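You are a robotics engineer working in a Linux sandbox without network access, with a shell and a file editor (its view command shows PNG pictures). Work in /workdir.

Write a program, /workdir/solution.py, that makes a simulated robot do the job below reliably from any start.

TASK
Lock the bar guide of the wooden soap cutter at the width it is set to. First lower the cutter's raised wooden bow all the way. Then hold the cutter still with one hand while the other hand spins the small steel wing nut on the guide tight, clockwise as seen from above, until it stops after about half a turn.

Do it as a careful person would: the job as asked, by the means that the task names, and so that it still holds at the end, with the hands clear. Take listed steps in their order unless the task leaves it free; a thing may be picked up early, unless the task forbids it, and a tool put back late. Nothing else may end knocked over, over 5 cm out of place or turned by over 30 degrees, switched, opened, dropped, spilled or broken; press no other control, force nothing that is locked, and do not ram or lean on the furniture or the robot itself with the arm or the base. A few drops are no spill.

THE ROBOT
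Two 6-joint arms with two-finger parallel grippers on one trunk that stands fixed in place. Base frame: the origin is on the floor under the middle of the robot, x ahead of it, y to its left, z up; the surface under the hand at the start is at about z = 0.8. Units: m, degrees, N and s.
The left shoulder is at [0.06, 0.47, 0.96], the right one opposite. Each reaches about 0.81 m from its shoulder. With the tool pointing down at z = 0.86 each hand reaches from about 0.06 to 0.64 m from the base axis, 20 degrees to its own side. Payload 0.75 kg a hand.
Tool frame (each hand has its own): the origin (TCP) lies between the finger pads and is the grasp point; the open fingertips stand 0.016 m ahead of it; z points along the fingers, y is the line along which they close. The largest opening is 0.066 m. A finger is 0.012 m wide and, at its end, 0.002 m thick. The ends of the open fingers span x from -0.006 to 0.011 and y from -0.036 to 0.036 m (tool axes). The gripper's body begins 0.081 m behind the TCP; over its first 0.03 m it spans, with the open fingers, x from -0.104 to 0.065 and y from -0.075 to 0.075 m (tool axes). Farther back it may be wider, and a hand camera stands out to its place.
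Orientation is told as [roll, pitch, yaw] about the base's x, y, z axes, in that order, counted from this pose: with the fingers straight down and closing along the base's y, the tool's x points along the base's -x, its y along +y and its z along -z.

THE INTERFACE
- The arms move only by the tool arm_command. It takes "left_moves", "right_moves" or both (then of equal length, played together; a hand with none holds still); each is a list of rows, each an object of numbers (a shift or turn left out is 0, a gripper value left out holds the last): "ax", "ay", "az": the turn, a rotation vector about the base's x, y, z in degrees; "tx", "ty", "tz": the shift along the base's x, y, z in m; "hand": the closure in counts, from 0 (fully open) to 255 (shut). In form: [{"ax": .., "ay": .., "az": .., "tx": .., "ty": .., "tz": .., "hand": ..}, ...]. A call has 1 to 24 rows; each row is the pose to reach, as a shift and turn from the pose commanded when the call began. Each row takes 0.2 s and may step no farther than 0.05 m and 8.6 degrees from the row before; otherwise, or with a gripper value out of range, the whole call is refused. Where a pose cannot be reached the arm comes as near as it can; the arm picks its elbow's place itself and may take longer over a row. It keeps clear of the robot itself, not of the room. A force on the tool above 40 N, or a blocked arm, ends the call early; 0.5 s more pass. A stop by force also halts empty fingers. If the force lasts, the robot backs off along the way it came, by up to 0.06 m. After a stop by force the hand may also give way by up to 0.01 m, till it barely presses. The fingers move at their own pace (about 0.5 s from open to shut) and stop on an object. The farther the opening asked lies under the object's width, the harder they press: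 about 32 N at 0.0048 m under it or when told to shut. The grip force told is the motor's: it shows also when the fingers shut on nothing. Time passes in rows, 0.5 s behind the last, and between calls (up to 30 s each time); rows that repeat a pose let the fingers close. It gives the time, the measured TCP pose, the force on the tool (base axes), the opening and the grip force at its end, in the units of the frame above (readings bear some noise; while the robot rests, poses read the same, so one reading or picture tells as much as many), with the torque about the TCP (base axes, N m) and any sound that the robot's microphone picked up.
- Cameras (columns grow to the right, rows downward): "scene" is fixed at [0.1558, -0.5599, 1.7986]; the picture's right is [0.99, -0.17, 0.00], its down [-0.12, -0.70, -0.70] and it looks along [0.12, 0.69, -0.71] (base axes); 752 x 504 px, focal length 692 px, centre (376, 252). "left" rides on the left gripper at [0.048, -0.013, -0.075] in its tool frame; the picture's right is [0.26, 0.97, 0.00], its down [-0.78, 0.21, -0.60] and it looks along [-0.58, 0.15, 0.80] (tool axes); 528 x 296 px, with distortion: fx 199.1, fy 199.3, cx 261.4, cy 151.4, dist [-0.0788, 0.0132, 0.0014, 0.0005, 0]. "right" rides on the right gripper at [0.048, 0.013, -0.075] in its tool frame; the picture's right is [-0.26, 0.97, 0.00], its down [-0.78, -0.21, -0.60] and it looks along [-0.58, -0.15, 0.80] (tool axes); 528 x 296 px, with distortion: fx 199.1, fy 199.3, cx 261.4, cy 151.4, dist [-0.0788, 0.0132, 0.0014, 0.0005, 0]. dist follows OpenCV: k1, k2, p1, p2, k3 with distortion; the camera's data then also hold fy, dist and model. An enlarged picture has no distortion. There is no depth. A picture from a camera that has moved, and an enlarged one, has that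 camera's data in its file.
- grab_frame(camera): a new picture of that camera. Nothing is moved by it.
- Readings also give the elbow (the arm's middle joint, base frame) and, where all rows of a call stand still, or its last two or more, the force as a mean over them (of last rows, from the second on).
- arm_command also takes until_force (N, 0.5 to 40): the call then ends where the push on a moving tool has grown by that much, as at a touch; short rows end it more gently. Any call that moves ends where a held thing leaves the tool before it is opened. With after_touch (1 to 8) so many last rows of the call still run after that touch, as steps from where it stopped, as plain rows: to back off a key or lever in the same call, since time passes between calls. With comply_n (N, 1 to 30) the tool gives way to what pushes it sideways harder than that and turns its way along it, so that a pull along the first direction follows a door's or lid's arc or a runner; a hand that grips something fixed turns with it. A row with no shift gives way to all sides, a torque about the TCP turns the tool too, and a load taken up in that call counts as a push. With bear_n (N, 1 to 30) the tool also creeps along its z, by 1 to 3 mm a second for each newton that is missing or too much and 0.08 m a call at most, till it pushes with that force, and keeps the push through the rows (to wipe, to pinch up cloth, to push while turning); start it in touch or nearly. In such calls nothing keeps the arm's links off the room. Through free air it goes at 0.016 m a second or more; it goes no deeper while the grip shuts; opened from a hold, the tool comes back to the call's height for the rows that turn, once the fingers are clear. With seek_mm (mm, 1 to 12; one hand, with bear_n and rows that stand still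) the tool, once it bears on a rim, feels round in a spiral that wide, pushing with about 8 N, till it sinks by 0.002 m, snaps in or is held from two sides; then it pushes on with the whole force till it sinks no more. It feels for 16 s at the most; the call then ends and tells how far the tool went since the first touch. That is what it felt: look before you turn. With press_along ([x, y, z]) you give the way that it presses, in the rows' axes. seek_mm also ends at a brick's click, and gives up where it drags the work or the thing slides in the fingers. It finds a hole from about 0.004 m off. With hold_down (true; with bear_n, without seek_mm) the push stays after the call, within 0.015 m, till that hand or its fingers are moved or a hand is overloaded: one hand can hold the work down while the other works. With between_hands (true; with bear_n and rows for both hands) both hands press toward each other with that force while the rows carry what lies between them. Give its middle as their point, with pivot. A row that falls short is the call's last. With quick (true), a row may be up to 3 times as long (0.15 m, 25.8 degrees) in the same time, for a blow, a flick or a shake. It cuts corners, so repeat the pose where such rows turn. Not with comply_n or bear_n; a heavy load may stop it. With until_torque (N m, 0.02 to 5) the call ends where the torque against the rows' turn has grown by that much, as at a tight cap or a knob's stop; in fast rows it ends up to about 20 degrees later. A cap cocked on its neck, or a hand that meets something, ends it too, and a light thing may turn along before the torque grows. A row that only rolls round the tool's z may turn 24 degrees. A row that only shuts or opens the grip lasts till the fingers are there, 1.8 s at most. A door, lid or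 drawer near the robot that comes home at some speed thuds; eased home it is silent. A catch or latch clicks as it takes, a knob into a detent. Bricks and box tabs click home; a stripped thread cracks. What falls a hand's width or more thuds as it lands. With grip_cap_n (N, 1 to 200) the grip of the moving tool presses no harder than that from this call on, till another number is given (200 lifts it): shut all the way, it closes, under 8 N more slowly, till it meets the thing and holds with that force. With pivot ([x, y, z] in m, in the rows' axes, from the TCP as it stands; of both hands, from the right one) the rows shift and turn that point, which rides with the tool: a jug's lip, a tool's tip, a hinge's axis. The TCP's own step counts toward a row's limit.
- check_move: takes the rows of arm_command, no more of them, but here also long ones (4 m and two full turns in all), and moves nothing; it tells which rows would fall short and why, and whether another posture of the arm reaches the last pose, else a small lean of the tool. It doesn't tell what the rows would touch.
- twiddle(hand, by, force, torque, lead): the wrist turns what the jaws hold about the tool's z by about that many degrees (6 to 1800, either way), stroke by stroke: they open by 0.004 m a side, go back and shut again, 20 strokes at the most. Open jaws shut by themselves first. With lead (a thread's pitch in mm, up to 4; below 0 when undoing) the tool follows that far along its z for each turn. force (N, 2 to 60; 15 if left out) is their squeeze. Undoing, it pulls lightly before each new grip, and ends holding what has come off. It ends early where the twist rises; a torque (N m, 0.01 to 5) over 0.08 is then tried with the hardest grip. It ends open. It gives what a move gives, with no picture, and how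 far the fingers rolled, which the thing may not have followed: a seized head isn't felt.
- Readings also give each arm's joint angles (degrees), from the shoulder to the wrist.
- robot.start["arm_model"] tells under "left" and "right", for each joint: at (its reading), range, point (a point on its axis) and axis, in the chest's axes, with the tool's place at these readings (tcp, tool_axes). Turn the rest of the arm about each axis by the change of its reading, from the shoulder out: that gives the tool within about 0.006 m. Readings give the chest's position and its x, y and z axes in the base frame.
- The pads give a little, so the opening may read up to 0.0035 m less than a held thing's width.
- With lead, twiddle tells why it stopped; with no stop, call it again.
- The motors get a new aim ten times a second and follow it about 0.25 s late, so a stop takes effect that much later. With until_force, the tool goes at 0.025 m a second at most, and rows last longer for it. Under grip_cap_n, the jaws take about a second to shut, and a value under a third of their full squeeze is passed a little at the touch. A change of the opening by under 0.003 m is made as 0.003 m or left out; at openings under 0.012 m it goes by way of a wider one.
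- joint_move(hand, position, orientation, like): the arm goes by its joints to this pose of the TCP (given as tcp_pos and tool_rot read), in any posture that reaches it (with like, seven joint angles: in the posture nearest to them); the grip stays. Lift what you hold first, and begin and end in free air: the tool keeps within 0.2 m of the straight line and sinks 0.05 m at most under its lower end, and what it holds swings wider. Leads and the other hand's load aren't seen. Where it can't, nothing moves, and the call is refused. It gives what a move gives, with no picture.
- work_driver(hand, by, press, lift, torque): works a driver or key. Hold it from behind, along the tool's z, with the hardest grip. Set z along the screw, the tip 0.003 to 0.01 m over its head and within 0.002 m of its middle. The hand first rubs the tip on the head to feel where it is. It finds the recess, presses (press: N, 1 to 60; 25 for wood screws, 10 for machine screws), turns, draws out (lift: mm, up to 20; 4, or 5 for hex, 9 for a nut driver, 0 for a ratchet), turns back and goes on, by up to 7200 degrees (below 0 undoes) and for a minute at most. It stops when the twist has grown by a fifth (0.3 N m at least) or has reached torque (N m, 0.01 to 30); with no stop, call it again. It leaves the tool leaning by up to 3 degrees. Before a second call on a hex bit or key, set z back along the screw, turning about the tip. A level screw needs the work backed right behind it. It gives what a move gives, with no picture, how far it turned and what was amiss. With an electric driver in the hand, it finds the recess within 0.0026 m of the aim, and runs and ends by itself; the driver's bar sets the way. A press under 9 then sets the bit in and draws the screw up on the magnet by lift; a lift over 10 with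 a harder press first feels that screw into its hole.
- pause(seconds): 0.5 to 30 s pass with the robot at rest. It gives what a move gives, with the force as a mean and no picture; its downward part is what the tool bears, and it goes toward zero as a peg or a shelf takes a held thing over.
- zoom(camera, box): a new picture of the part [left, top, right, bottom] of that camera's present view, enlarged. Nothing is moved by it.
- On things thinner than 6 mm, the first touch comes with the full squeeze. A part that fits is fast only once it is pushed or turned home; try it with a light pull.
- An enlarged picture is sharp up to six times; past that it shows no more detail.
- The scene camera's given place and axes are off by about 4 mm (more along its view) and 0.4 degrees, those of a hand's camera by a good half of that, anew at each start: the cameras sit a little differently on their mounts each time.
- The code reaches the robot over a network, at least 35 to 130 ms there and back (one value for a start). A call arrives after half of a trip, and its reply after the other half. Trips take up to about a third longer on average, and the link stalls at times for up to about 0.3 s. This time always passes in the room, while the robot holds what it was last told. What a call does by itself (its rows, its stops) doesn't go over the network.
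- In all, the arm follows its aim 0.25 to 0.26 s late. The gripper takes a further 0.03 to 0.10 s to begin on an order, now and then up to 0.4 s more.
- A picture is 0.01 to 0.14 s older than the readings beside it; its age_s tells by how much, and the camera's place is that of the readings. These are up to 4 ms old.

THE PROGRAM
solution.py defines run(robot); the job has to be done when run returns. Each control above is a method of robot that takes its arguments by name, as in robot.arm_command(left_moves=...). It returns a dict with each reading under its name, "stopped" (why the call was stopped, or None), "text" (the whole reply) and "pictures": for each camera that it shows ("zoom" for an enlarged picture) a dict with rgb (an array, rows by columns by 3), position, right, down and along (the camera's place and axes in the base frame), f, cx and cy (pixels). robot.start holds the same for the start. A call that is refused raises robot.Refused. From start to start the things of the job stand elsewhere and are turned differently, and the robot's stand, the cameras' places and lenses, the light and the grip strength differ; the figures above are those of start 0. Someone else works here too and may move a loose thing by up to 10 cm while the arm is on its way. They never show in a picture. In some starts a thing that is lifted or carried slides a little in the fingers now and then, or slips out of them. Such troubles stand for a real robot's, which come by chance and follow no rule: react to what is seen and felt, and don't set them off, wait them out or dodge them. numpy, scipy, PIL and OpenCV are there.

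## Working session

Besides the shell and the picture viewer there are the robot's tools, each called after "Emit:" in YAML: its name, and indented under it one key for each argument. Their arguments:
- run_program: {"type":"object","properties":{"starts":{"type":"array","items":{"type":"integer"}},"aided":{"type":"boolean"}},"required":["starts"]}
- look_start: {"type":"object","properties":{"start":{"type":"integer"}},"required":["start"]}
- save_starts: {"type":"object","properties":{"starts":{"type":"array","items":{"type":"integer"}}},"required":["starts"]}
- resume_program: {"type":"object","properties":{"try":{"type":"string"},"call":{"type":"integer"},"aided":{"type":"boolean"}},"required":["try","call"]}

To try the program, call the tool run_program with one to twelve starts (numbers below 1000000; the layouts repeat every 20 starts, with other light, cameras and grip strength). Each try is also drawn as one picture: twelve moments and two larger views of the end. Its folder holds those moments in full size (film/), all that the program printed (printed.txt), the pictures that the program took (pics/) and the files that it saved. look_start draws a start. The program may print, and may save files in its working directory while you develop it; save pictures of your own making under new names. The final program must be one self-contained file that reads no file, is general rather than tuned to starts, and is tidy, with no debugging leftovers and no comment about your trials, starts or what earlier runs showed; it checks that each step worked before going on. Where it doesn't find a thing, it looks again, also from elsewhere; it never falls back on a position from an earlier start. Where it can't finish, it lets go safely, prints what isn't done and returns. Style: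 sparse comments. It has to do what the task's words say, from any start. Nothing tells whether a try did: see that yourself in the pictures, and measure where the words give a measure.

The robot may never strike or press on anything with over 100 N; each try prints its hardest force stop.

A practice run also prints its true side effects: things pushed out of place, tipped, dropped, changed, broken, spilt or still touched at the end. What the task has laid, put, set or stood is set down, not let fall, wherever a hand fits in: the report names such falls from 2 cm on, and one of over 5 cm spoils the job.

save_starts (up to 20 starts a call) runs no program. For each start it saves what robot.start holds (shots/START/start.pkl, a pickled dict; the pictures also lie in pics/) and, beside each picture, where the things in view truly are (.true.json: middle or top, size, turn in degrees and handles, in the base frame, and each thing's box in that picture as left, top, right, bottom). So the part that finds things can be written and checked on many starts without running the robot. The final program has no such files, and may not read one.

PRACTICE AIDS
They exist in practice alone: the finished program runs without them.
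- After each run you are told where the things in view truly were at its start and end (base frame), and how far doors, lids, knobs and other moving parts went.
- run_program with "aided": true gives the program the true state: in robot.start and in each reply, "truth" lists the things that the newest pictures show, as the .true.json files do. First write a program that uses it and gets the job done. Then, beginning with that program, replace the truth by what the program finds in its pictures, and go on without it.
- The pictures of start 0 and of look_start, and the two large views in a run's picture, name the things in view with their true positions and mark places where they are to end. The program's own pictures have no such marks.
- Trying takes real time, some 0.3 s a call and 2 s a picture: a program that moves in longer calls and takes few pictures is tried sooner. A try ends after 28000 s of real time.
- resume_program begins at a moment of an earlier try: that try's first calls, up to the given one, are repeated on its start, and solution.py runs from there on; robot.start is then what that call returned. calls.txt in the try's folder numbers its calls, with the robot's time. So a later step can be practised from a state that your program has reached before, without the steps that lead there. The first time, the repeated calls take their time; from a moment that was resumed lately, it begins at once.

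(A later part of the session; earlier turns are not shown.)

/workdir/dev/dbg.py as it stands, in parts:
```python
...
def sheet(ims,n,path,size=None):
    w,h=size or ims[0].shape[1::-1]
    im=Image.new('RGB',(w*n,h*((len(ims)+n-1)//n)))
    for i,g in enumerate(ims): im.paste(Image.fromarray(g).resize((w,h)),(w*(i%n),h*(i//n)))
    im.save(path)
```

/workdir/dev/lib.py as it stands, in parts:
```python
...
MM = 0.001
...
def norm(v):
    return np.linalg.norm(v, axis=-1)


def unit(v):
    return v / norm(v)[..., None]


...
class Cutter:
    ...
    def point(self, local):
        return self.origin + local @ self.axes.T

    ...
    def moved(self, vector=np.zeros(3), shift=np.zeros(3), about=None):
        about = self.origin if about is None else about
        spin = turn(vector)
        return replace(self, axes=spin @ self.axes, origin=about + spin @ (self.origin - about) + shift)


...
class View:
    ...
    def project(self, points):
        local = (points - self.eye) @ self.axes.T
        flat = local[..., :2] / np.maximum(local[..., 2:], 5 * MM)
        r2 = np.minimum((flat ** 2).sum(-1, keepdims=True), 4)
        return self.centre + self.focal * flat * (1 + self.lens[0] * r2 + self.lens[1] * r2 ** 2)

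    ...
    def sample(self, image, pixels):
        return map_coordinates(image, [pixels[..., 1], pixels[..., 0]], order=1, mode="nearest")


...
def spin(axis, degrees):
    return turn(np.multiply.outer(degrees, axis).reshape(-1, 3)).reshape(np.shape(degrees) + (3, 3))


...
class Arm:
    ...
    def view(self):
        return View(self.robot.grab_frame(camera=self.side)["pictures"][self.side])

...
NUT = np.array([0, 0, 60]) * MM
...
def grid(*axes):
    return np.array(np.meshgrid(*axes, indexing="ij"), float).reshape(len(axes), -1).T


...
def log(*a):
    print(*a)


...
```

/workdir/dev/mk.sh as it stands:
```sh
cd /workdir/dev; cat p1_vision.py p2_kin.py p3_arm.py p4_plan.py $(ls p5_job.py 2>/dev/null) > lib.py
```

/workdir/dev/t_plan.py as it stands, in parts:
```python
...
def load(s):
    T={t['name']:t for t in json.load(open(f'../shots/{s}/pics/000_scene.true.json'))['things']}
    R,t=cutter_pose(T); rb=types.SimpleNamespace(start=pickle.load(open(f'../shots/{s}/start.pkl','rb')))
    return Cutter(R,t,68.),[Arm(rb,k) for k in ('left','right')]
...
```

```bash
cd /workdir/dev; cat p2_kin.py p3_arm.py
```

```text
# ---------------------------------------------------------------- the arms' shape

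Pose = namedtuple("Pose", "place axes")
UPPER_ARM, FOREARM, HAND_LENGTH = 0.3058, 0.30, 0.2
STRAIGHT_WRIST = turn(90 * Y)
# Base, shoulder (from upright), elbow (from straight), forearm roll, wrist bend, tool roll.
LOWEST = np.array([-110, -60, 30, -120, 20, -172])
HIGHEST = np.array([110, 76, 155, 120, 123, 172])
# Balls in the tool's axes (x, y, z, radius): rail, camera, the box opposite it, motor.
BODY = np.array([(x, y, -94, 14) for x in (-11, 11) for y in range(-63, 64, 18)]
                + [(50, -13, -85, 17), (50, 13, -85, 17), (32, 0, -92, 14), (-42, 0, -120, 20)]
                + [(x, y, z, 18) for x, z in ((-89, -115), (-68, -125)) for y in (-11, 11)]
                + [(0, 0, z, 34) for z in (-130, -165, -200)]) * MM
FINGER = np.array([(4, 2, 12, 4), (3, 4, 0, 6), (2, 6, -14, 8), (1, 8, -30, 11)]
                  + [(x, 11, z, 13) for x in (-10, 10) for z in (-50, -70)]) * MM


def spin(axis, degrees):
    return turn(np.multiply.outer(degrees, axis).reshape(-1, 3)).reshape(np.shape(degrees) + (3, 3))


def joints_for(shoulder, pose):
    """Joint angles, elbow up, for one pose or an array of poses."""
    wrist = pose.place - HAND_LENGTH * pose.axes[..., 2] - shoulder
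    length = np.clip(norm(wrist), 0.05, UPPER_ARM + FOREARM)
    rise = np.arctan2(wrist[..., 2], norm(wrist[..., :2]))
    upper, fore = (np.arccos(np.clip((a * a + length ** 2 - b * b) / (2 * a * length), -1, 1))
                   for a, b in ((UPPER_ARM, FOREARM), (FOREARM, UPPER_ARM)))
    base = np.arctan2(wrist[..., 1], wrist[..., 0])
    forearm = spin(Z, np.degrees(base)) @ spin(Y, np.degrees(fore - rise))
    m = forearm.swapaxes(-1, -2) @ pose.axes @ STRAIGHT_WRIST.T
    return np.degrees(np.stack([base, np.pi / 2 - rise - upper, upper + fore, np.arctan2(m[..., 1, 0], -m[..., 2, 0]),
                                np.arccos(np.clip(m[..., 0, 0], -1, 1)), np.arctan2(m[..., 0, 1], m[..., 0, 2])], -1))


def pose_for(shoulder, joints):
    base, lift, elbow, roll, bend, twist = np.moveaxis(joints, -1, 0)
    upper = spin(Z, base) @ spin(Y, lift - 90)
    fore = upper @ spin(Y, elbow)
    axes = fore @ spin(X, roll) @ spin(Y, bend) @ spin(X, twist) @ STRAIGHT_WRIST
    return Pose(shoulder + UPPER_ARM * upper[..., 0] + FOREARM * fore[..., 0] + HAND_LENGTH * axes[..., 2], axes)


def joint_room(joints):
    """Degrees left to the nearest joint limit."""
    return np.minimum(joints - LOWEST, HIGHEST - joints).min(-1)


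def hand_balls(pose, opening=None):
    """Centres and radii of the hand's balls; with the fingers if their opening is given."""
    balls = BODY
    if opening is not None:
        finger = FINGER + [0, opening / 2, 0, 0]
        balls = np.vstack([BODY, finger, finger * [1, -1, 1, 1]])
    return pose.place[..., None, :] + np.einsum("...ij,nj->...ni", pose.axes, balls[:, :3]), balls[:, 3]


def clearance(cutter, pose, opening=None):
    centres, radii = hand_balls(pose, opening)
    return (np.minimum(cutter.distance(centres).min(-1), centres[..., 2] - TABLE) - radii).min(-1)


# ---------------------------------------------------------------- moving

OPEN = 0.066
PLAY = np.array([0.2, 0.55, -0.7, 0.4, 0.35, 0.4])


class Unfinished(Exception):
    pass


def between(start, end, share):
    return Pose(start.place + share * (end.place - start.place),
                turn(share * turn_vector(end.axes @ start.axes.T)) @ start.axes)


def backed_off(pose, distance):
    return Pose(pose.place - distance * pose.axes[..., 2], pose.axes)


def unstack(poses):
    return [Pose(*pair) for pair in zip(*poses)]


class Arm:
    """One arm: its readings, and its aim, which is the pose last commanded."""

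    def __init__(self, robot, side):
        self.robot, self.side = robot, side
        model = robot.start["arm_model"][side]
        self.shoulder = np.array(robot.start["chest position"]) + model["point"][1]
        self.read(robot.start)
        self.aim = self.pose
        view = View(robot.start["pictures"][side])
        self.camera = Pose((view.eye - self.pose.place) @ self.pose.axes, view.axes @ self.pose.axes)

    def read(self, reply):
        angles = reply[self.side + "_tool_rot"]
        self.pose = Pose(np.array(reply[self.side + "_tcp_pos"]),
                         Rotation.from_euler("xyz", angles, degrees=True).as_matrix() @ DOWN)
        self.opening = reply[self.side + "_grip_width"]
        self.squeeze = reply[self.side + "_grasp_force"]
        self.force = np.array(reply[self.side + "_wrist_force"])
        self.torque = np.array(reply[self.side + "_torque"])
        self.reply = reply

    def joints(self, pose=None):
        return joints_for(self.shoulder, self.aim if pose is None else pose)

    def play(self, poses, opening=None, step=0.03, swing=7.0, **options):
        """Go through the poses; tells why the arm stopped early, if it did."""
        path = []
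        for start, end in zip([self.aim] + poses, poses):
            count = int(1 + max(norm(end.place - start.place) / step, norm(turn_vector(end.axes @ start.axes.T)) / swing))
            path += [between(start, end, (k + 1) / count) for k in range(count)]
        for first in range(0, len(path), 24):
            rows = [dict(zip(("tx", "ty", "tz", "ax", "ay", "az"),
                             map(float, [*(p.place - self.aim.place), *turn_vector(p.axes @ self.aim.axes.T)])))
                    for p in path[first:first + 24]]
            if opening is not None:
                rows[0]["hand"] = round(255 * (1 - opening / OPEN))
            self.read(self.robot.arm_command(**{self.side + "_moves": rows}, **options))
            if self.reply["stopped"]:
                self.aim = self.pose
                return self.reply["stopped"]
            self.aim = path[first:first + 24][-1]
        return None

    def anchor(self, pose):
        """Move by the joints, which makes the aim known exactly."""
        angles = Rotation.from_matrix(pose.axes @ DOWN).as_euler("xyz", degrees=True)
        self.read(self.robot.joint_move(hand=self.side, position=pose.place.tolist(), orientation=angles.tolist()))
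        self.aim = pose

    def grip(self, opening, **options):
        return self.play([self.aim], opening, **options)

    def aim_for(self, pose):
        """The aim that takes the tool to this pose if it trails as it does now."""
        return Pose(pose.place + self.aim.place - self.pose.place, self.aim.axes @ self.pose.axes.T @ pose.axes)

    def settled(self, aim):
        """A fading wiggle about the aim, which frees the joints from their friction."""
        sizes = np.linspace(2, 0.4, 11) * (-1) ** np.arange(11)
        return [aim] + unstack(pose_for(self.shoulder, self.joints(aim) + sizes[:, None] * PLAY)) + [aim]

    def view(self):
        return View(self.robot.grab_frame(camera=self.side)["pictures"][self.side])

    def sight(self, cutter, poses):
        """Share of the cutter's corners that the hand's camera would have in view beside the fingers."""
        corners = np.einsum("nki,nij->nkj", cutter.corners().reshape(-1, 3) - poses.place[:, None], poses.axes)
        right, down, ahead = np.moveaxis((corners - self.camera.place) @ self.camera.axes.T, -1, 0)
        return ((np.abs(right) < 1.3 * ahead) & (down > -0.75 * ahead) & (down < 0.3 * ahead - 0.3 * np.abs(right))).mean(1)
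```

```bash
cd /workdir/dev; cat p4_plan.py p5_job.py
```

```text
# ---------------------------------------------------------------- planning

FINGERTIP = np.array([4, 0, 11]) * MM
NUT = np.array([0, 0, 60]) * MM
RUN_UP = 11.0


def grid(*axes):
    return np.array(np.meshgrid(*axes, indexing="ij"), float).reshape(len(axes), -1).T


def tool_axes(cutter, pitch, lean, roll):
    return cutter.axes @ spin(X, pitch) @ spin(Y, lean) @ spin(Z, roll) @ DOWN


def push_pose(cutter, stance, bow):
    """The shut fingers' tip on the top of the bow's beam. A stance: place along the beam, pitch, lean, roll."""
    along, *angles = np.moveaxis(stance, -1, 0)
    axes = tool_axes(cutter, *angles)
    across = 0.012 * axes[..., 2] @ cutter.axes[:, 0]
    on_beam = np.stack([across, along, 0 * along + HALVES[BEAM, 2] + 0.005], -1) @ LEANS[BEAM].T + CENTRES[BEAM]
    return Pose(cutter.point(HINGE + (on_beam - HINGE) @ turn(-bow * X).T) - axes @ FINGERTIP, axes)


def push_path(cutter, first, last, bows):
    shares = np.clip(np.asarray(bows) / max(cutter.bow, 20), 0, 1)
    return [push_pose(cutter, last + share * (first - last), bow) for share, bow in zip(shares, bows)]


def plan_push(arm, cutter):
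    """Merit, first and last stance of the best way for this arm to push the bow down."""
    stances = grid((-0.055, -0.035, -0.015), range(-60, 61, 10), range(-60, 61, 10), range(-180, 180, 30))
    # The tip creeps outward along the beam, so that friction helps the bow round.
    firsts = stances + [0.02, 0, 0, 0]
    ready = push_pose(cutter, firsts, cutter.bow + RUN_UP)
    lookout = backed_off(ready, 0.06)

    def merits(stances, bow, others):
        pose = push_pose(cutter, stances, bow)
        face = cutter.axes @ turn(-bow * X) @ LEANS[BEAM]
        across, _, outward = np.moveaxis(pose.axes[..., 2] @ face, -1, 0)
        skew = np.degrees(np.arctan2(np.maximum(outward + 0.26, 0), np.abs(across)))
        room = np.min([joint_room(arm.joints(p)) for p in [pose] + others], 0)
        gap = clearance(replace(cutter, bow=bow), pose)
        return np.where((room > 0) & (gap > 0.03), np.minimum(room, 22) - 0.15 * skew, -np.inf)

    early = merits(firsts, cutter.bow, [ready, lookout]) + 12 * np.minimum(arm.sight(cutter, lookout), 0.6)
    early[clearance(cutter, ready, 0) < 0.015] = -np.inf
    late = merits(stances, 0, []) - 100 * stances[:, 0] - 0.02 * np.abs(stances[:, 1:3]).sum(1)
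    pairs = grid(np.argsort(-early)[:300], np.argsort(-late)[:1200]).astype(int)
    change = stances[pairs[:, 1]] - stances[pairs[:, 0]]
    merit = early[pairs[:, 0]] + late[pairs[:, 1]] - 0.04 * norm(change[:, 1:]) - 1e4 * np.abs(change[:, 0])
    bows = np.linspace(cutter.bow, 0, 6)
    for best in np.argsort(-merit)[:60]:
        first, last = firsts[pairs[best, 0]], stances[pairs[best, 1]]
        path = push_path(cutter, first, last, bows)
        joints = np.array([arm.joints(pose) for pose in path])
        if (joint_room(joints).min() > 0 and np.abs(np.diff(joints, axis=0)).max() < 40
                and min(clearance(replace(cutter, bow=b), p) for b, p in zip(bows, path)) > 0.025):
            return merit[best], first, last
    return -np.inf, None, None


def fence_pose(cutter, stance):
    """The tool astride the fence. A stance: place along the fence, pitch, lean, roll."""
    along, *angles = np.moveaxis(stance, -1, 0)
    place = np.multiply.outer(along, X) + CENTRES[FENCE] + (HALVES[FENCE, 2] - 0.012) * Z
    return Pose(cutter.point(place), tool_axes(cutter, *angles))


def plan_hold(arm, cutter):
    stances = grid((-0.095, -0.075, -0.055), (-10, -5, 0, 5, 10), range(-55, 11, 5), (0, 180))
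    poses = fence_pose(cutter, stances)
    room = np.minimum(joint_room(arm.joints(poses)), joint_room(arm.joints(backed_off(poses, 0.07))))
    merit = (np.minimum(room, 22) - 0.8 * np.abs(stances[:, 1]) - 0.1 * np.abs(stances[:, 2] + 10) - 40 * stances[:, 0]
             + 8 * np.minimum(arm.sight(cutter, backed_off(poses, 0.04)), 0.6))
    merit[(room < 0) | (clearance(cutter, poses) < 0.015)] = -np.inf
    return merit.max(), stances[merit.argmax()]


def nut_pose(cutter, pitch, lean, roll):
    """The tool over the nut, which lies on its roll axis; at a roll of the wings' angle the pads face them."""
    axes = tool_axes(cutter, pitch, lean, roll)
    return Pose(cutter.point(NUT) - 0.0115 * axes[..., 2], axes)


def plan_nut(arm, cutter):
    """Merit, pitch and lean of the most upright stance in which the hand can roll freely over the nut."""
    stances = grid(range(-36, 37, 3), range(0, 43, 2))
    poses = nut_pose(cutter, stances[:, :1], stances[:, 1:], np.arange(0, 360, 20.0))
    joints = arm.joints(poses)[:, 0] * [1, 1, 1, 1, 1, 0]
    room = joint_room(joints)
    merit = np.minimum(room, 14) + 0.5 * np.minimum(room, 24) - 0.8 * norm(stances)
    merit[(room < 0) | (clearance(cutter, poses).min(1) < 0.012)] = -np.inf
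    return merit.max(), stances[merit.argmax()]


def route(arm, cutter, goal):
    """Poses from the arm's aim to the goal, by its joints, and arched as far as the cutter needs."""
    shares = np.linspace(0, 1, 25)[1:, None]
    start, end = arm.joints(), arm.joints(goal)
    straight = pose_for(arm.shoulder, start + shares * (end - start))
    best = None
    for arch in (0, 0.03, 0.06, 0.1, 0.14):
        path = Pose(straight.place + arch * np.sin(np.pi * shares) ** 0.7 * Z, straight.axes)
        if best is not None and joint_room(arm.joints(path)).min() < 0:
            break
        gaps = clearance(cutter, path, arm.opening)
        best = path
        if gaps.min() > min(0.05, gaps[0] - 0.002, gaps[-1] - 0.002):
            break
    return unstack(best)[1::2]


# ---------------------------------------------------------------- the job

class Moved(Exception):
    pass


def log(*a):
    print(*a)


def keep(tag, view, cutter):
    pass


class Job:
    def __init__(self, robot):
        self.robot = robot
        self.arms = [Arm(robot, side) for side in ("left", "right")]
        self.cutter = None

    def park_pose(self, arm, out=0.28, side=0.42):
        return Pose(np.array([out, np.copysign(side, arm.shoulder[1]), 1.15]), DOWN)

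    def park(self, arm):
        goal = self.park_pose(arm)
        arm.play(route(arm, self.cutter, goal) if self.cutter else [goal], OPEN, step=0.04, swing=8)
        arm.anchor(goal)

    def look(self):
        """Find the cutter with the scene camera; tells whether it has moved."""
        view = View(self.robot.grab_frame(camera="scene")["pictures"]["scene"])
        old = self.cutter
        fits = [search(view, (BOW_RAISED, 0))]
        fits += [fit_on_table(view, replace(guess, bow=bow))
                 for guess in filter(None, (fits[0], old)) for bow in np.linspace(0, BOW_RAISED, 7)]
        new = max(filter(None, fits), key=lambda c: c.edges * c.support)
        keep("scene", view, new)
        self.cutter = new
        return old is not None and norm(new.corners()[0] - old.corners()[0]).max() > 0.015

    def see(self, arm, guess):
        view = arm.view()
        seen = fit_from_hand(view, guess, arm.pose.place)
        keep(arm.side, view, seen)
        return seen

    def anchored(self, arm):
        """The cutter, shifted to where it lies for this arm by its hand's camera."""
        seen = self.see(arm, self.cutter)
        tcp = arm.pose.place
        return replace(self.cutter, origin=tcp - self.cutter.axes @ seen.axes.T @ (tcp - seen.origin))

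    def lower_bow(self):
        (merit, first, last), arm = max(((plan_push(arm, self.cutter), arm) for arm in self.arms), key=lambda p: p[0][0])
        log("bow plan", arm.side, merit, first, last)
        lookout = backed_off(push_pose(self.cutter, first, self.cutter.bow + RUN_UP), 0.06)
        arm.play(route(arm, self.cutter, lookout), 0, step=0.04, swing=8)
        self.look()
        cutter = self.anchored(arm)
        log("anchor shift", (cutter.origin - self.cutter.origin) * 1000)
        bows = np.linspace(cutter.bow + RUN_UP, 3, 11)
        for bow, pose in zip([0, *bows], push_path(cutter, first, last, [bows[0], *bows])):
            arm.play([arm.aim_for(pose)], step=0.012)
        home, stalls = push_pose(cutter, last, 0), 0
        while stalls < 2 and arm.pose.place[2] > home.place[2] - 0.02:
            before = arm.pose.place[2]
            arm.play([Pose(arm.aim.place - 0.005 * Z, arm.aim.axes)], step=0.003)
            stalls = stalls + 1 if before - arm.pose.place[2] < 0.002 else 0
        log("press", (arm.pose.place - home.place) @ cutter.axes * 1000, arm.force)
        arm.play([Pose(arm.aim.place + 0.06 * Z, arm.aim.axes)], step=0.02)
        self.look()
        self.park(arm)
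        self.look()

    def reach(self, arm, goal_of, distances, tolerance):
        seen = self.cutter
        for distance in distances:
            seen = self.see(arm, seen)
            goal = backed_off(goal_of(seen), distance)
            error = goal.place - arm.pose.place
            log("reach", distance, error @ seen.axes * 1000, turn_vector(goal.axes @ arm.pose.axes.T) @ seen.axes, arm.force)
            if norm(error) < tolerance and distance == 0:
                break
            arm.play(arm.settled(arm.aim_for(goal)), step=0.015)
        return seen

    def hold(self, arm):
        merit, stance = plan_hold(arm, self.cutter)
        log("hold plan", arm.side, merit, stance)
        arm.play(route(arm, self.cutter, backed_off(fence_pose(self.cutter, stance), 0.07)), OPEN, step=0.04, swing=8)
        self.reach(arm, lambda seen: fence_pose(seen, stance), (0.035, 0, 0, 0, 0), 0.002)
        self.state(arm, "at fence")
        arm.play([arm.aim] * 3, 0, grip_cap_n=20)
        self.state(arm, "holding")

    def tighten(self, arm):
        merit, stance = plan_nut(arm, self.cutter)
        wing = 70.5
        for stroke in range(5):
            roll = min((wing, wing + 180), key=lambda r: arm.joints(nut_pose(self.cutter, *stance, r))[5] + 999 * (arm.joints(nut_pose(self.cutter, *stance, r))[5] < -170))
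            log("nut plan", arm.side, merit, stance, roll)
            hover = backed_off(nut_pose(self.cutter, *stance, roll), 0.06 if stroke == 0 else 0.035)
            arm.play(route(arm, self.cutter, hover), 0.024, step=0.04, swing=8)
            seen = self.reach(arm, lambda seen: nut_pose(seen, *stance, roll), (0.025,), 0.0015)
            self.closeup(arm, seen)
            self.reach(arm, lambda seen: nut_pose(seen, *stance, roll), (0, 0, 0, 0, 0), 0.0015)
            arm.play([arm.aim] * 3, 0, grip_cap_n=10)
            self.state(arm, "gripped")
            start = arm.pose
            stop = arm.play([Pose(arm.aim.place, arm.aim.axes @ turn(75 * Z))], swing=6, until_torque=0.2)
            rolled = turn_vector(start.axes.T @ arm.pose.axes)[2]
            self.state(arm, "rolled %.0f %s" % (rolled, (arm.pose.place - start.place) * 1000))
            arm.play([arm.aim] * 2, 0.024)
            arm.play([backed_off(arm.aim, 0.03)])
            self.closeup(arm, seen)
            wing -= rolled - 22
            if stop:
                break

    def closeup(self, arm, seen):
        pass

    def state(self, arm, tag):
        pass


def run(robot):
    job = Job(robot)
    for arm in job.arms:
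        job.park(arm)
    job.look()
    job.lower_bow()
    holder, turner = job.arms if job.cutter.axes[1, 0] < 0 else job.arms[::-1]
    job.hold(holder)
    job.tighten(turner)
```

```bash
cd /workdir/dev; cat hooks.py dbg.py base.py t_mount.py t_plan.py t_nuts.py
```

```text
# development hooks: logs against the truth, keeps pictures
import numpy as np, pickle, lib, dbg, base
np.set_printoptions(precision=2,suppress=True,linewidth=190)
kept=[]; raw=[]; nuts=[]
def install(robot):
    kept.clear(); raw.clear(); nuts.clear()
    V=lib.View; init=V.__init__
    if not getattr(V,'hooked',0):
        def hooked(self,picture): init(self,picture); self.picture=picture
        V.__init__=hooked; V.hooked=1
    def keep(tag,view,c):
        raw.append((tag,view.picture,c)); kept.append(dbg.draw(lib,view.picture,c,1,f'{len(kept)} {tag}'))
        if c is not None: print(f'  [{len(kept)-1}] {tag} o',c.origin*1000,'rot',lib.turn_vector(c.axes),f'bow {c.bow:.1f} s {c.support:.2f} n {c.edges}')
    lib.keep=keep
    def state(self,arm,tag):
        t=''
        if 'truth' in robot.start:
            cam=arm.side; r=robot.grab_frame(camera=cam); T=base.truth(r)
            t=' '.join(f"{k[:8]} {v.get('now',v.get('yaw'))} {v['centre'] if 'soap' in k else ''}" for k,v in T.items() if 'cutter' in k or 'nut' in k)
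            raw.append(('state '+tag,r['pictures'][cam],None)); kept.append(dbg.draw(lib,r['pictures'][cam],None,1,f'{len(kept)} {tag}'))
        print(tag,'t',arm.reply['time'],'f',arm.force,'tq',arm.torque,'w %.1f g %.1f'%(arm.opening*1000,arm.squeeze),arm.reply['stopped'] or '',t,[l for l in arm.reply['text'].split('\n') if 'sound' in l or 'heard' in l] or '')
    lib.Job.state=state
    def closeup(self,arm,seen):
        r=robot.grab_frame(camera=arm.side); v=lib.View(r['pictures'][arm.side]); c=lib.fit_from_hand(v,seen,arm.pose.place)
        u=v.project(c.point(lib.NUT)); z=robot.zoom(camera=arm.side,box=[int(u[0]-66),int(u[1]-37),int(u[0]+66),int(u[1]+37)])['pictures']['zoom']
        now=base.truth(r)['wing nut']['now']; print('closeup',now)
        nuts.append((r['pictures'][arm.side],z,c,now,arm.pose,arm.opening)); kept.append(dbg.draw(lib,z,c,1,f'{len(kept)} zoom {now}'))
    lib.Job.closeup=closeup
def save():
    if kept: dbg.sheet(kept,4,'fits.png',(528,296))
    pickle.dump(nuts,open('nuts.pkl','wb'))
    pickle.dump(raw,open('raw.pkl','wb'))
import numpy as np, cv2, pickle, json
from PIL import Image
def draw(M,pic,c,scale=1,text=''):
    v=M.View(pic); g=cv2.resize(pic['rgb'],None,fx=scale,fy=scale,interpolation=cv2.INTER_CUBIC)
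    if c is not None:
        P,_,off,w,parts=M.find_edges(v,c,4)
        for u,o,ww in zip((v.project(P)+0.5)*scale,off,w):
            cv2.circle(g,(int(u[0]),int(u[1])),1,(0,255,255) if abs(o)<1.3 and ww>0.3 else (255,0,255),-1)
        u=(v.project(c.point(np.array([0,0,0.0685])))+0.5)*scale; cv2.drawMarker(g,(int(u[0]),int(u[1])),(0,255,0),0,8)
        text+=f' s{c.support:.2f} n{c.edges} b{c.bow:.1f}'
    cv2.putText(g,text,(4,16),0,0.55,(0,0,0),3); cv2.putText(g,text,(4,16),0,0.55,(255,255,0),1)
    return g
def sheet(ims,n,path,size=None):
    w,h=size or ims[0].shape[1::-1]
    im=Image.new('RGB',(w*n,h*((len(ims)+n-1)//n)))
    for i,g in enumerate(ims): im.paste(Image.fromarray(g).resize((w,h)),(w*(i%n),h*(i//n)))
    im.save(path)
import numpy as np, pickle
from scipy.spatial.transform import Rotation as Ro
np.set_printoptions(precision=4,suppress=True,linewidth=170)
DOWN=np.diag([-1.,1,-1])
def rot(ax,deg): return Ro.from_rotvec(np.array(ax,float)/np.linalg.norm(ax)*np.radians(deg)).as_matrix()
def rv(R): return Ro.from_matrix(R).as_rotvec(degrees=True)
def toolR(rpy): return Ro.from_euler('xyz',rpy,degrees=True).as_matrix()@DOWN
def cutter_pose(T):
    n=np.array(T['wing nut']['pivot']); y=T['wooden soap cutter']['yaw']
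    return rot([0,0,1],y), np.array([n[0],n[1],0.8])
def truth(r): return {t['name']:t for t in r['truth']}
class Arm:
    def __init__(s,robot,side):
        s.robot,s.side=robot,side; s.take(robot.start); s.cp,s.cR=s.p.copy(),s.R.copy()
    def take(s,r):
        s.r=r; s.p=np.array(r[s.side+'_tcp_pos']); s.R=toolR(r[s.side+'_tool_rot']); s.f=np.array(r[s.side+'_wrist_force']); s.tq=np.array(r[s.side+'_torque']); s.w=r[s.side+'_grip_width']; s.q=np.array(r[s.side+'_joint angles'])
    def rows(s,poses,hand=None,**kw):
        for i in range(0,len(poses),24):
            rows=[]
            for p,R in poses[i:i+24]:
                d=p-s.cp; a=rv(R@s.cR.T)
                row=dict(tx=d[0],ty=d[1],tz=d[2],ax=a[0],ay=a[1],az=a[2])
                if hand is not None: row['hand']=hand
                rows.append({k:float(v) for k,v in row.items()})
            r=s.robot.arm_command(**{s.side+'_moves':rows},**kw); s.take(r); s.cp,s.cR=p.copy(),R.copy()
            if r['stopped']: print('STOPPED',r['stopped']); break
        return r
    def go(s,p,R=None,step=0.03,turn=7,hand=None,rest=0,**kw):
        R=s.cR if R is None else R; p=np.array(p,float)
        a=rv(R@s.cR.T); n=int(max(1,np.ceil(np.linalg.norm(p-s.cp)/step),np.ceil(np.linalg.norm(a)/turn)))
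        P=[(s.cp+(p-s.cp)*k/n,Ro.from_rotvec(a*k/n,degrees=True).as_matrix()@s.cR) for k in range(1,n+1)]
        return s.rows(P+[P[-1]]*rest,hand,**kw)
    def show(s,tag=''):
        print(tag,s.side,'t',s.r['time'],'p',s.p,'err',np.round((s.p-s.cp)*1000,1),np.round(rv(s.R@s.cR.T),1),'f',s.f,'tq',s.tq,'w',s.w,'q',s.q)
from lib import *
import pickle,dbg
from base import toolR
from scipy.optimize import minimize
np.set_printoptions(precision=2,suppress=True,linewidth=170)
D=[]
for side in ('left','right'):
  for s in range(60):
    d=pickle.load(open(f'../shots/{s}/start.pkl','rb')); pic=d['pictures'][side]; v=View(pic); v.log=np.log(v.light)
    D.append((v,Pose(np.array(d[side+'_tcp_pos']),toolR(d[side+'_tool_rot'])),d[side+'_grip_width'],pic))
def contrast(view,pose,opening,shape,shifts):
    corners=(shape*MM+[0,opening/2,0])
    pts=[];nor=[]
    for sy in (1,-1):
        c=corners*[1,sy,1]
        for a,b in zip(c,c[1:]):
            p=pose.place+(a+np.linspace(.1,.9,8)[:,None]*(b-a))@pose.axes.T
            u=view.project(p); t=unit(u[-1]-u[0]); pts.append(p); nor.append(np.tile(np.array([t[1],-t[0]]),(8,1)))
    pts=np.vstack(pts); nor=np.vstack(nor)
    mid=view.project(pose.place+(np.array([[0,opening/2+.004,0],[0,-opening/2-.004,0]]))@pose.axes.T).repeat(24,0)
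    nor*=np.sign(((view.project(pts)-mid)*nor).sum(1))[:,None]
    u=view.project(pts+(shifts@pose.axes.T)[:,None])
    return np.tanh(2*(view.sample(view.log,u+1.0*nor)-view.sample(view.log,u-1.0*nor))).mean(1)
def best(v,p,o,shape):
    s=np.zeros(3)
    for r,n in ((7,15),(1,9),(.25,5)):
        g=s+grid(*[np.linspace(-r,r,n)]*3)*MM; c=contrast(v,p,o,shape,g); s=g[c.argmax()]
    return s,c.max()
def mk(q): return np.array([[q[0],6,1],[q[1],q[2],16],[q[3],q[4],16],[q[5],0,1]])
q=np.array([11,8.5,1,-1,0,-6.])
for it in range(4):
    S=[best(v,p,o,mk(q)) for v,p,o,_ in D]; sh=np.array([s for s,_ in S]); sc=np.array([c for _,c in S])
    print(q,'mean',sh[:60].mean(0)*1000,sh[60:].mean(0)*1000,'sd',sh.std(0)*1000,'score',sc.mean(),np.sort(sc)[:5])
    m=sh.mean(0); m[1]=0
    f=lambda q:-np.mean([contrast(v,p,o,mk(q),(s-m*[1,0,0])[None])[0] for (v,p,o,_),s in list(zip(D,sh))[::3]])
    q=q+m[0]*1000*np.array([1,1,0,1,0,1])
    q=minimize(f,q,method='Powell',options=dict(maxiter=3,xtol=.05)).x
print(np.abs(sh).max(0)*1000)
from lib import *
import pickle,json,time,types,sys
from base import cutter_pose
np.set_printoptions(precision=3,suppress=True,linewidth=170)
def load(s):
    T={t['name']:t for t in json.load(open(f'../shots/{s}/pics/000_scene.true.json'))['things']}
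    R,t=cutter_pose(T); rb=types.SimpleNamespace(start=pickle.load(open(f'../shots/{s}/start.pkl','rb')))
    return Cutter(R,t,68.),[Arm(rb,k) for k in ('left','right')]
if __name__=='__main__':
  for s in range(20):
    c,arms=load(s); t=time.time()
    P=[plan_push(a,c) for a in arms]; i=int(np.argmax([p[0] for p in P])); m,f,l=P[i]
    room=[round(float(joint_room(arms[i].joints(p)))) for p in push_path(c,f,l,(79,68,34,0))] if f is not None else None
    lk=backed_off(push_pose(c,f[None],79),0.06)
    print(s,c.origin[:2],round(np.degrees(np.arctan2(c.axes[1,0],c.axes[0,0]))),arms[i].side,round(m,1),f,l,room,arms[i].sight(c,lk),round(P[1-i][0],1),round(time.time()-t,1))
import pickle,glob,sys,dbg,lib,numpy as np,cv2
ims=[]
for f in sys.argv[1:]:
    for pic,z,c,now,pose,op in pickle.load(open(f'../runs/{f}/nuts.pkl','rb')):
        g=z['rgb'].copy(); v=lib.View(z); a=np.radians(70.5-180+now); d=np.array([np.cos(a),np.sin(a),0])
        for p in ([0,0,.0685],d*.0155+[0,0,.066],-d*.0155+[0,0,.066],[0,0,.049]):
            u=v.project(c.point(np.array(p))); cv2.drawMarker(g,(int(u[0]),int(u[1])),(0,255,0),0,8)
        cv2.putText(g,f'{f} {now}',(4,16),0,0.55,(255,255,0),1); ims.append(g[:,100:428])
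dbg.sheet(ims,6,'/tmp/n.png')
```

```bash
cd /workdir/dev; sh mk.sh; python t_nuts.py 011_start6 011_start2 011_start13; cat ../shots/4/pics/000_scene.true.json | head -c 3000; ls ../runs/011_start2 ../runs/011_start2/pics | head -60
```

```text
{"time_s": 0.0, "things": [{"name": "cutter bow", "centre": [0.582, -0.031, 0.948], "handles": [[0.575, -0.037, 1.02]], "moves": "turns", "axis": [0.05, 1.0, 0.0], "pivot": [0.54, -0.026, 0.84], "now": 68.0, "shut_open": [0.0, 68.0], "box": [426, 269, 591, 394]}, {"name": "wooden soap cutter", "centre": [0.454, 0.048, 0.858], "size": [0.393, 0.211, 0.116], "yaw": -93.0, "tilt": 0, "foot_top_z": [0.8, 0.916], "box": [334, 167, 541, 444]}, {"name": "wing nut", "centre": [0.455, -0.111, 0.854], "handles": [[0.455, -0.111, 0.86]], "moves": "turns", "axis": [0.0, 0.0, 1.0], "pivot": [0.455, -0.111, 0.846], "now": 180.0, "shut_open": [0.0, 360.0], "box": [384, 378, 403, 400]}]}../runs/011_start2:
calls.txt
film
film.png
fits.png
nuts.pkl
pics
printed.txt
raw.pkl
solution.py

../runs/011_start2/pics:
000_left.json
000_left.png
000_right.json
000_right.png
000_scene.json
000_scene.png
006_scene.json
006_scene.png
009_scene.json
009_scene.png
010_left.json
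010_left.png
029_scene.json
029_scene.png
033_scene.json
033_scene.png
036_right.json
036_right.png
038_right.json
038_right.png
041_right.json
041_right.png
042_right.json
042_right.png
044_right.json
044_right.png
047_left.json
047_left.png
049_left.json
049_left.png
050_zoom.json
050_zoom.png
051_left.json
051_left.png
054_left.json
054_left.png
056_left.json
056_left.png
059_left.json
059_left.png
061_left.json
061_left.png
065_left.json
065_left.png
066_zoom.json
066_zoom.png
070_left.json
070_left.png
```

View /workdir/start0/pics/000_scene.png

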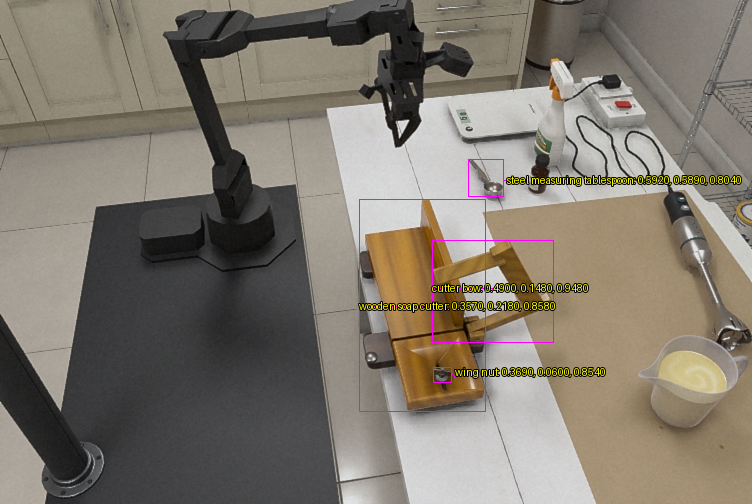

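View /tmp/n.png

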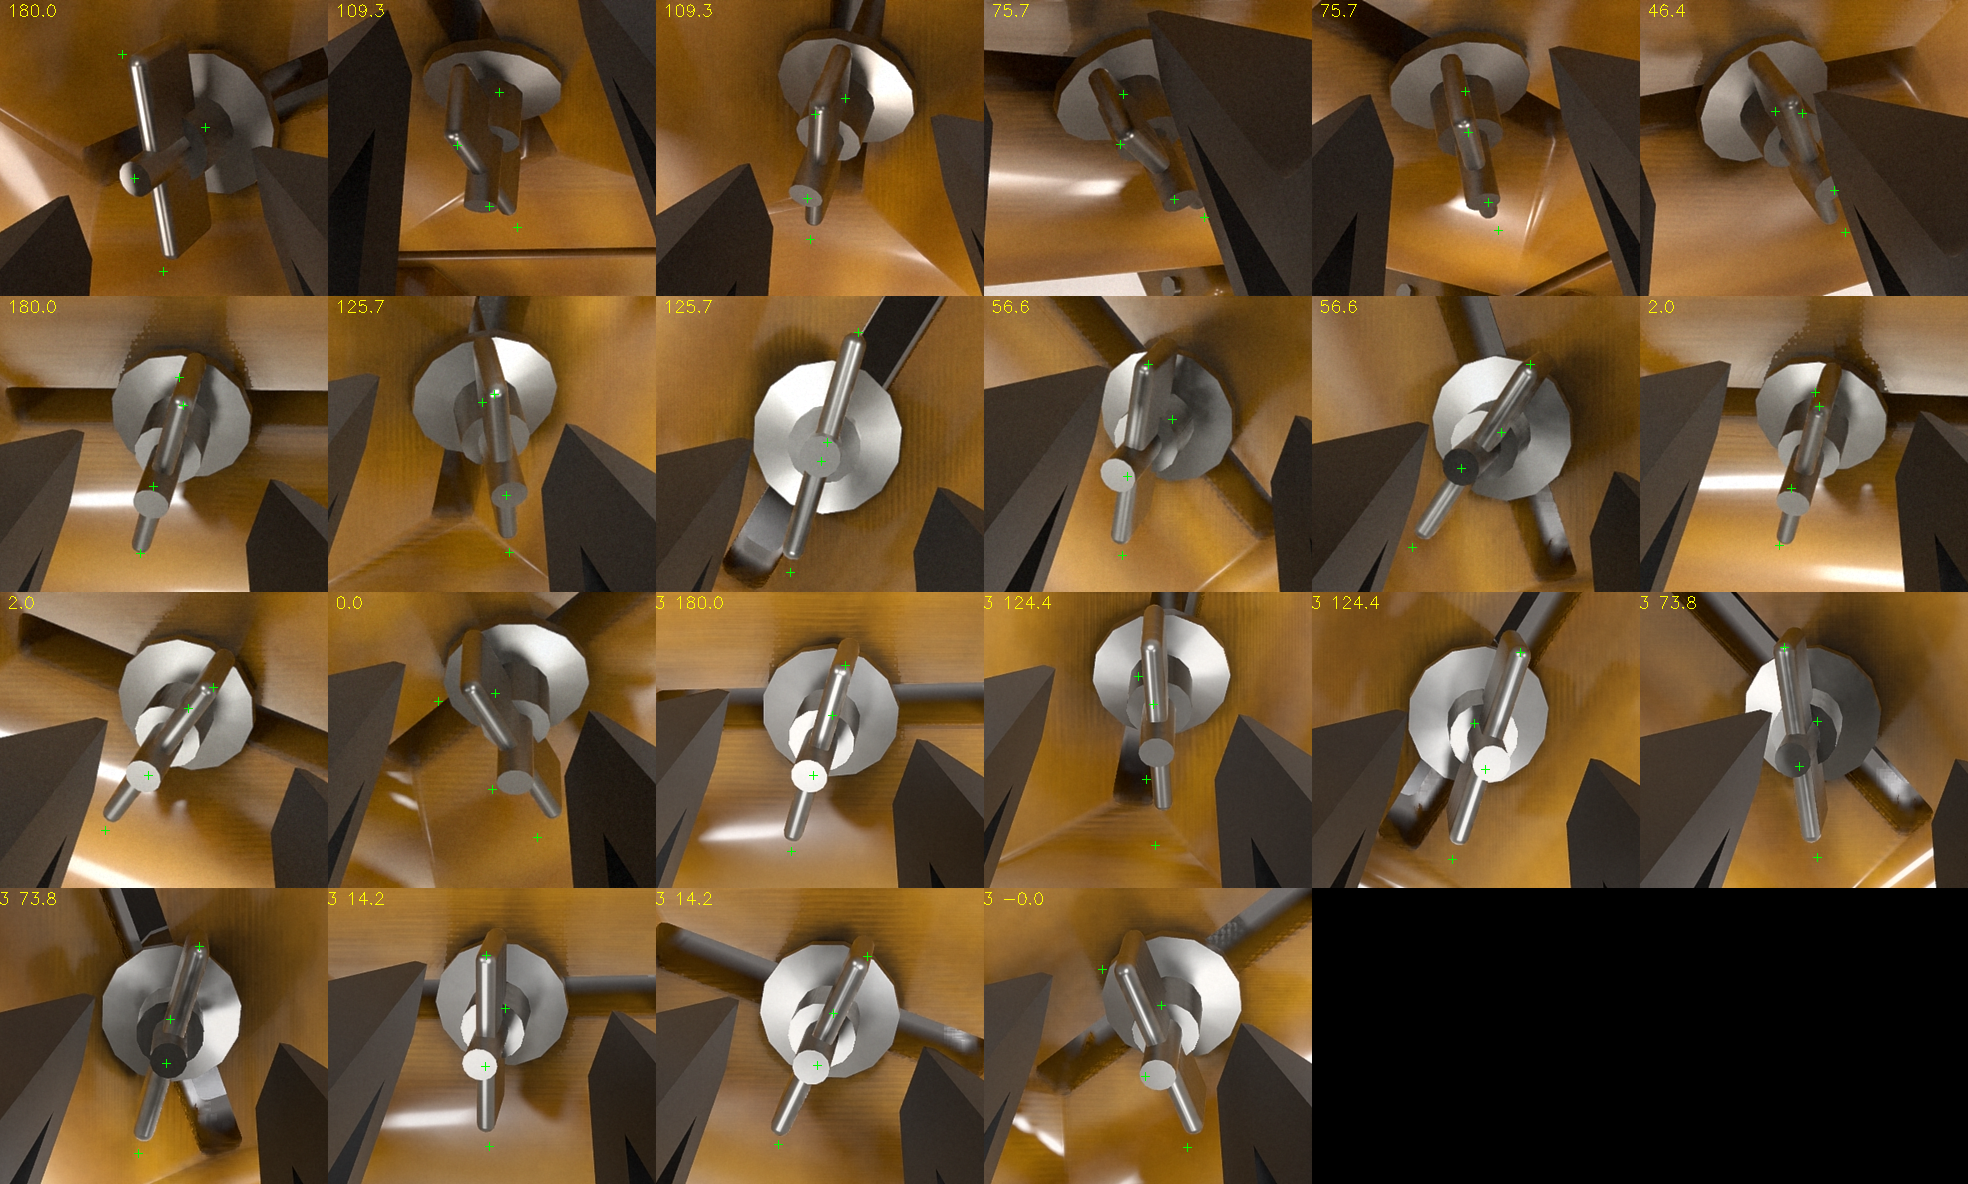

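```bash
cd /workdir/dev; cat > t_nutfit.py <<'EOF'
from lib import *
import pickle,glob,sys,dbg,time
np.set_printoptions(precision=1,suppress=True,linewidth=170)
def contrast(view,points,along,gap):
    pixels=view.project(points)
    across=unit((view.project(points+0.1*MM*along)-pixels)[...,::-1]*[1,-1]+1e-9)*gap
    return np.stack([view.sample(i,pixels+across)-view.sample(i,pixels-across) for i in (view.shade,view.warmth)],-1)
def ring(radius,height,count):
    spokes=spin(Z,np.linspace(0,360,count,endpoint=False))@X
    return radius*MM*spokes+height*MM*Z,np.cross(Z,spokes)
P=dict(wr=11.5,wz=48.6,sr=3.0,sz=68.5,hr=5.3,hz=57,top=61.5,half=13.)
def rod(a,b,r,eye,n):
    pts=a[...,None,:]+np.linspace(0,1,n)[:,None]*(b-a)[...,None,:]
    along=np.broadcast_to(unit(b-a)[...,None,:],pts.shape)
    side=unit(np.cross(along,pts-eye))*r*MM
    return np.concatenate([pts+side,pts-side],-2),np.concatenate([along,along],-2)
def lines(cutter,view,P):
    eye=(view.eye-cutter.origin)@cutter.axes
    L=[ring(P['wr'],P['wz'],40),ring(P['sr'],P['sz'],12),rod(np.array([0,0,63])*MM,np.array([0,0,68])*MM,P['sr'],eye,3)]
    return [np.vstack(v) for v in zip(*L)]
def wings(cutter,view,P,angles):
    eye=(view.eye-cutter.origin)@cutter.axes
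    d=spin(Z,angles)@X*MM
    L=[rod(s*4*d+P['top']*MM*Z,s*P['half']*d+P['top']*MM*Z,1.5,eye,8) for s in (1,-1)]
    return [np.concatenate(v,-2) for v in zip(*L)]
def score(view,cutter,pts,along,shifts):
    return np.tanh(2.5*norm(contrast(view,cutter.point(pts)+shifts[...,None,:],along@cutter.axes.T,1.5))).mean(-1)
def fitnut(view,cutter,P=P):
    pts,al=lines(cutter,view,P); s=np.zeros(3)
    sight=np.array([view.axes[0],view.axes[1],unit(cutter.point(NUT)-view.eye)])
    for r,n,d,m in ((7,57,6,5),(.3,7,3,7)):
        g=s+grid(np.linspace(-r,r,n),np.linspace(-r,r,n),np.linspace(-d,d,m))*MM@sight
        c=score(view,cutter,pts,al,g); s=g[c.argmax()]
    c1=c.max(); cutter=cutter.moved(shift=s)
    A=np.arange(0,180,1.5); w,wa=wings(cutter,view,P,A)
    g=grid(*[(-.4,0,.4)]*2,[0])*MM@sight
    c=score(view,cutter,w,wa,g[:,None]).max(0)
    far=np.abs((A-A[c.argmax()]+90)%180-90)>15
    return cutter,s,c1,A[c.argmax()],c.max(),c[far].max()
def prep(z):
    v=View(z); rgb=cv2.GaussianBlur(z['rgb'].astype(np.float32),(0,0),1.0)+8
    v.shade=np.log(rgb.mean(2)); v.warmth=np.log((rgb[...,0]+rgb[...,1])/2/rgb[...,2]); return v
if __name__=='__main__':
  ims=[]
  for f in sys.argv[1:]:
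    for pic,z,c,now,pose,op in pickle.load(open(f'../runs/{f}/nuts.pkl','rb')):
        v=prep(z); t=time.time(); c2,s,c1,a,cw,c3=fitnut(v,c)
        print(f,now,s@c.axes*1000,'%.2f'%c1,'ang err %.1f'%((a-(70.5+now)+90)%180-90),'%.2f %.2f'%(cw,c3),c.edges,'%.2f'%(time.time()-t))
        g=z['rgb'].copy()
        for p in np.vstack([lines(c2,v,P)[0],wings(c2,v,P,np.array(a))[0]]):
            u=v.project(c2.point(p))+.5; cv2.circle(g,(int(u[0]),int(u[1])),1,(0,255,0),-1)
        ims.append(g[:,100:428])
  dbg.sheet(ims,6,'/tmp/n.png')
EOF
python t_nutfit.py 011_start6 011_start2 011_start13
```

```text
011_start6 180.0 [-3.2 -0.4 -3.9] 0.63 ang err -6.0 0.61 0.56 176 0.56
011_start6 109.3 [-2.1  1.9 -1.6] 0.69 ang err -10.3 0.46 0.45 138 0.57
011_start6 109.3 [-2.9  0.9 -2.9] 0.71 ang err 13.7 0.54 0.49 166 0.61
011_start6 75.7 [-2.   0.8 -0.9] 0.55 ang err -18.7 0.51 0.50 115 0.61
011_start6 75.7 [-2.9  2.9 -3.2] 0.69 ang err -3.7 0.53 0.50 170 0.56
011_start6 46.4 [ 1.2 -0.5 -1.4] 0.62 ang err 6.1 0.47 0.36 77 0.44
011_start2 180.0 [-2.8 -6.3 -5.4] 0.67 ang err -3.0 0.40 0.38 83 0.58
011_start2 125.7 [-2.3 -1.5 -3.1] 0.69 ang err -2.7 0.50 0.45 175 0.61
011_start2 125.7 [ 0.4 -0.1 -5.1] 0.67 ang err -1.2 0.76 0.33 72 0.61
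011_start2 56.6 [-0.2 -4.  -4.7] 0.74 ang err -4.1 0.48 0.33 86 0.59
011_start2 56.6 [ 0.8 -2.4 -6.6] 0.72 ang err -2.6 0.62 0.36 56 0.58
011_start2 2.0 [-2.  -6.8 -5.4] 0.63 ang err -3.5 0.43 0.41 71 0.60
011_start2 2.0 [-1.3 -3.5 -4.7] 0.71 ang err -2.0 0.47 0.44 83 0.47
011_start2 0.0 [ 1.4 -3.2 -3.5] 0.65 ang err 15.0 0.55 0.44 107 0.46
011_start13 180.0 [-1.7 -2.9 -6.2] 0.73 ang err -3.0 0.42 0.38 73 0.47
011_start13 124.4 [ 0.9 -0.8 -6.4] 0.69 ang err -1.4 0.67 0.39 119 0.53
011_start13 124.4 [ 0.6  1.5 -6. ] 0.73 ang err -4.4 0.56 0.44 81 0.43
011_start13 73.8 [ 0.1 -2.8 -7.8] 0.60 ang err -0.3 0.56 0.35 73 0.47
011_start13 73.8 [ 1.3 -0.5 -6. ] 0.73 ang err -0.3 0.65 0.40 54 0.47
011_start13 14.2 [-2.3 -3.1 -7.1] 0.72 ang err -0.7 0.66 0.39 85 0.46
011_start13 14.2 [-0.6 -2.7 -5.4] 0.74 ang err 0.8 0.56 0.34 62 0.40
011_start13 -0.0 [-1.2 -2.7 -5.6] 0.61 ang err 0.0 0.55 0.43 122 0.39
```

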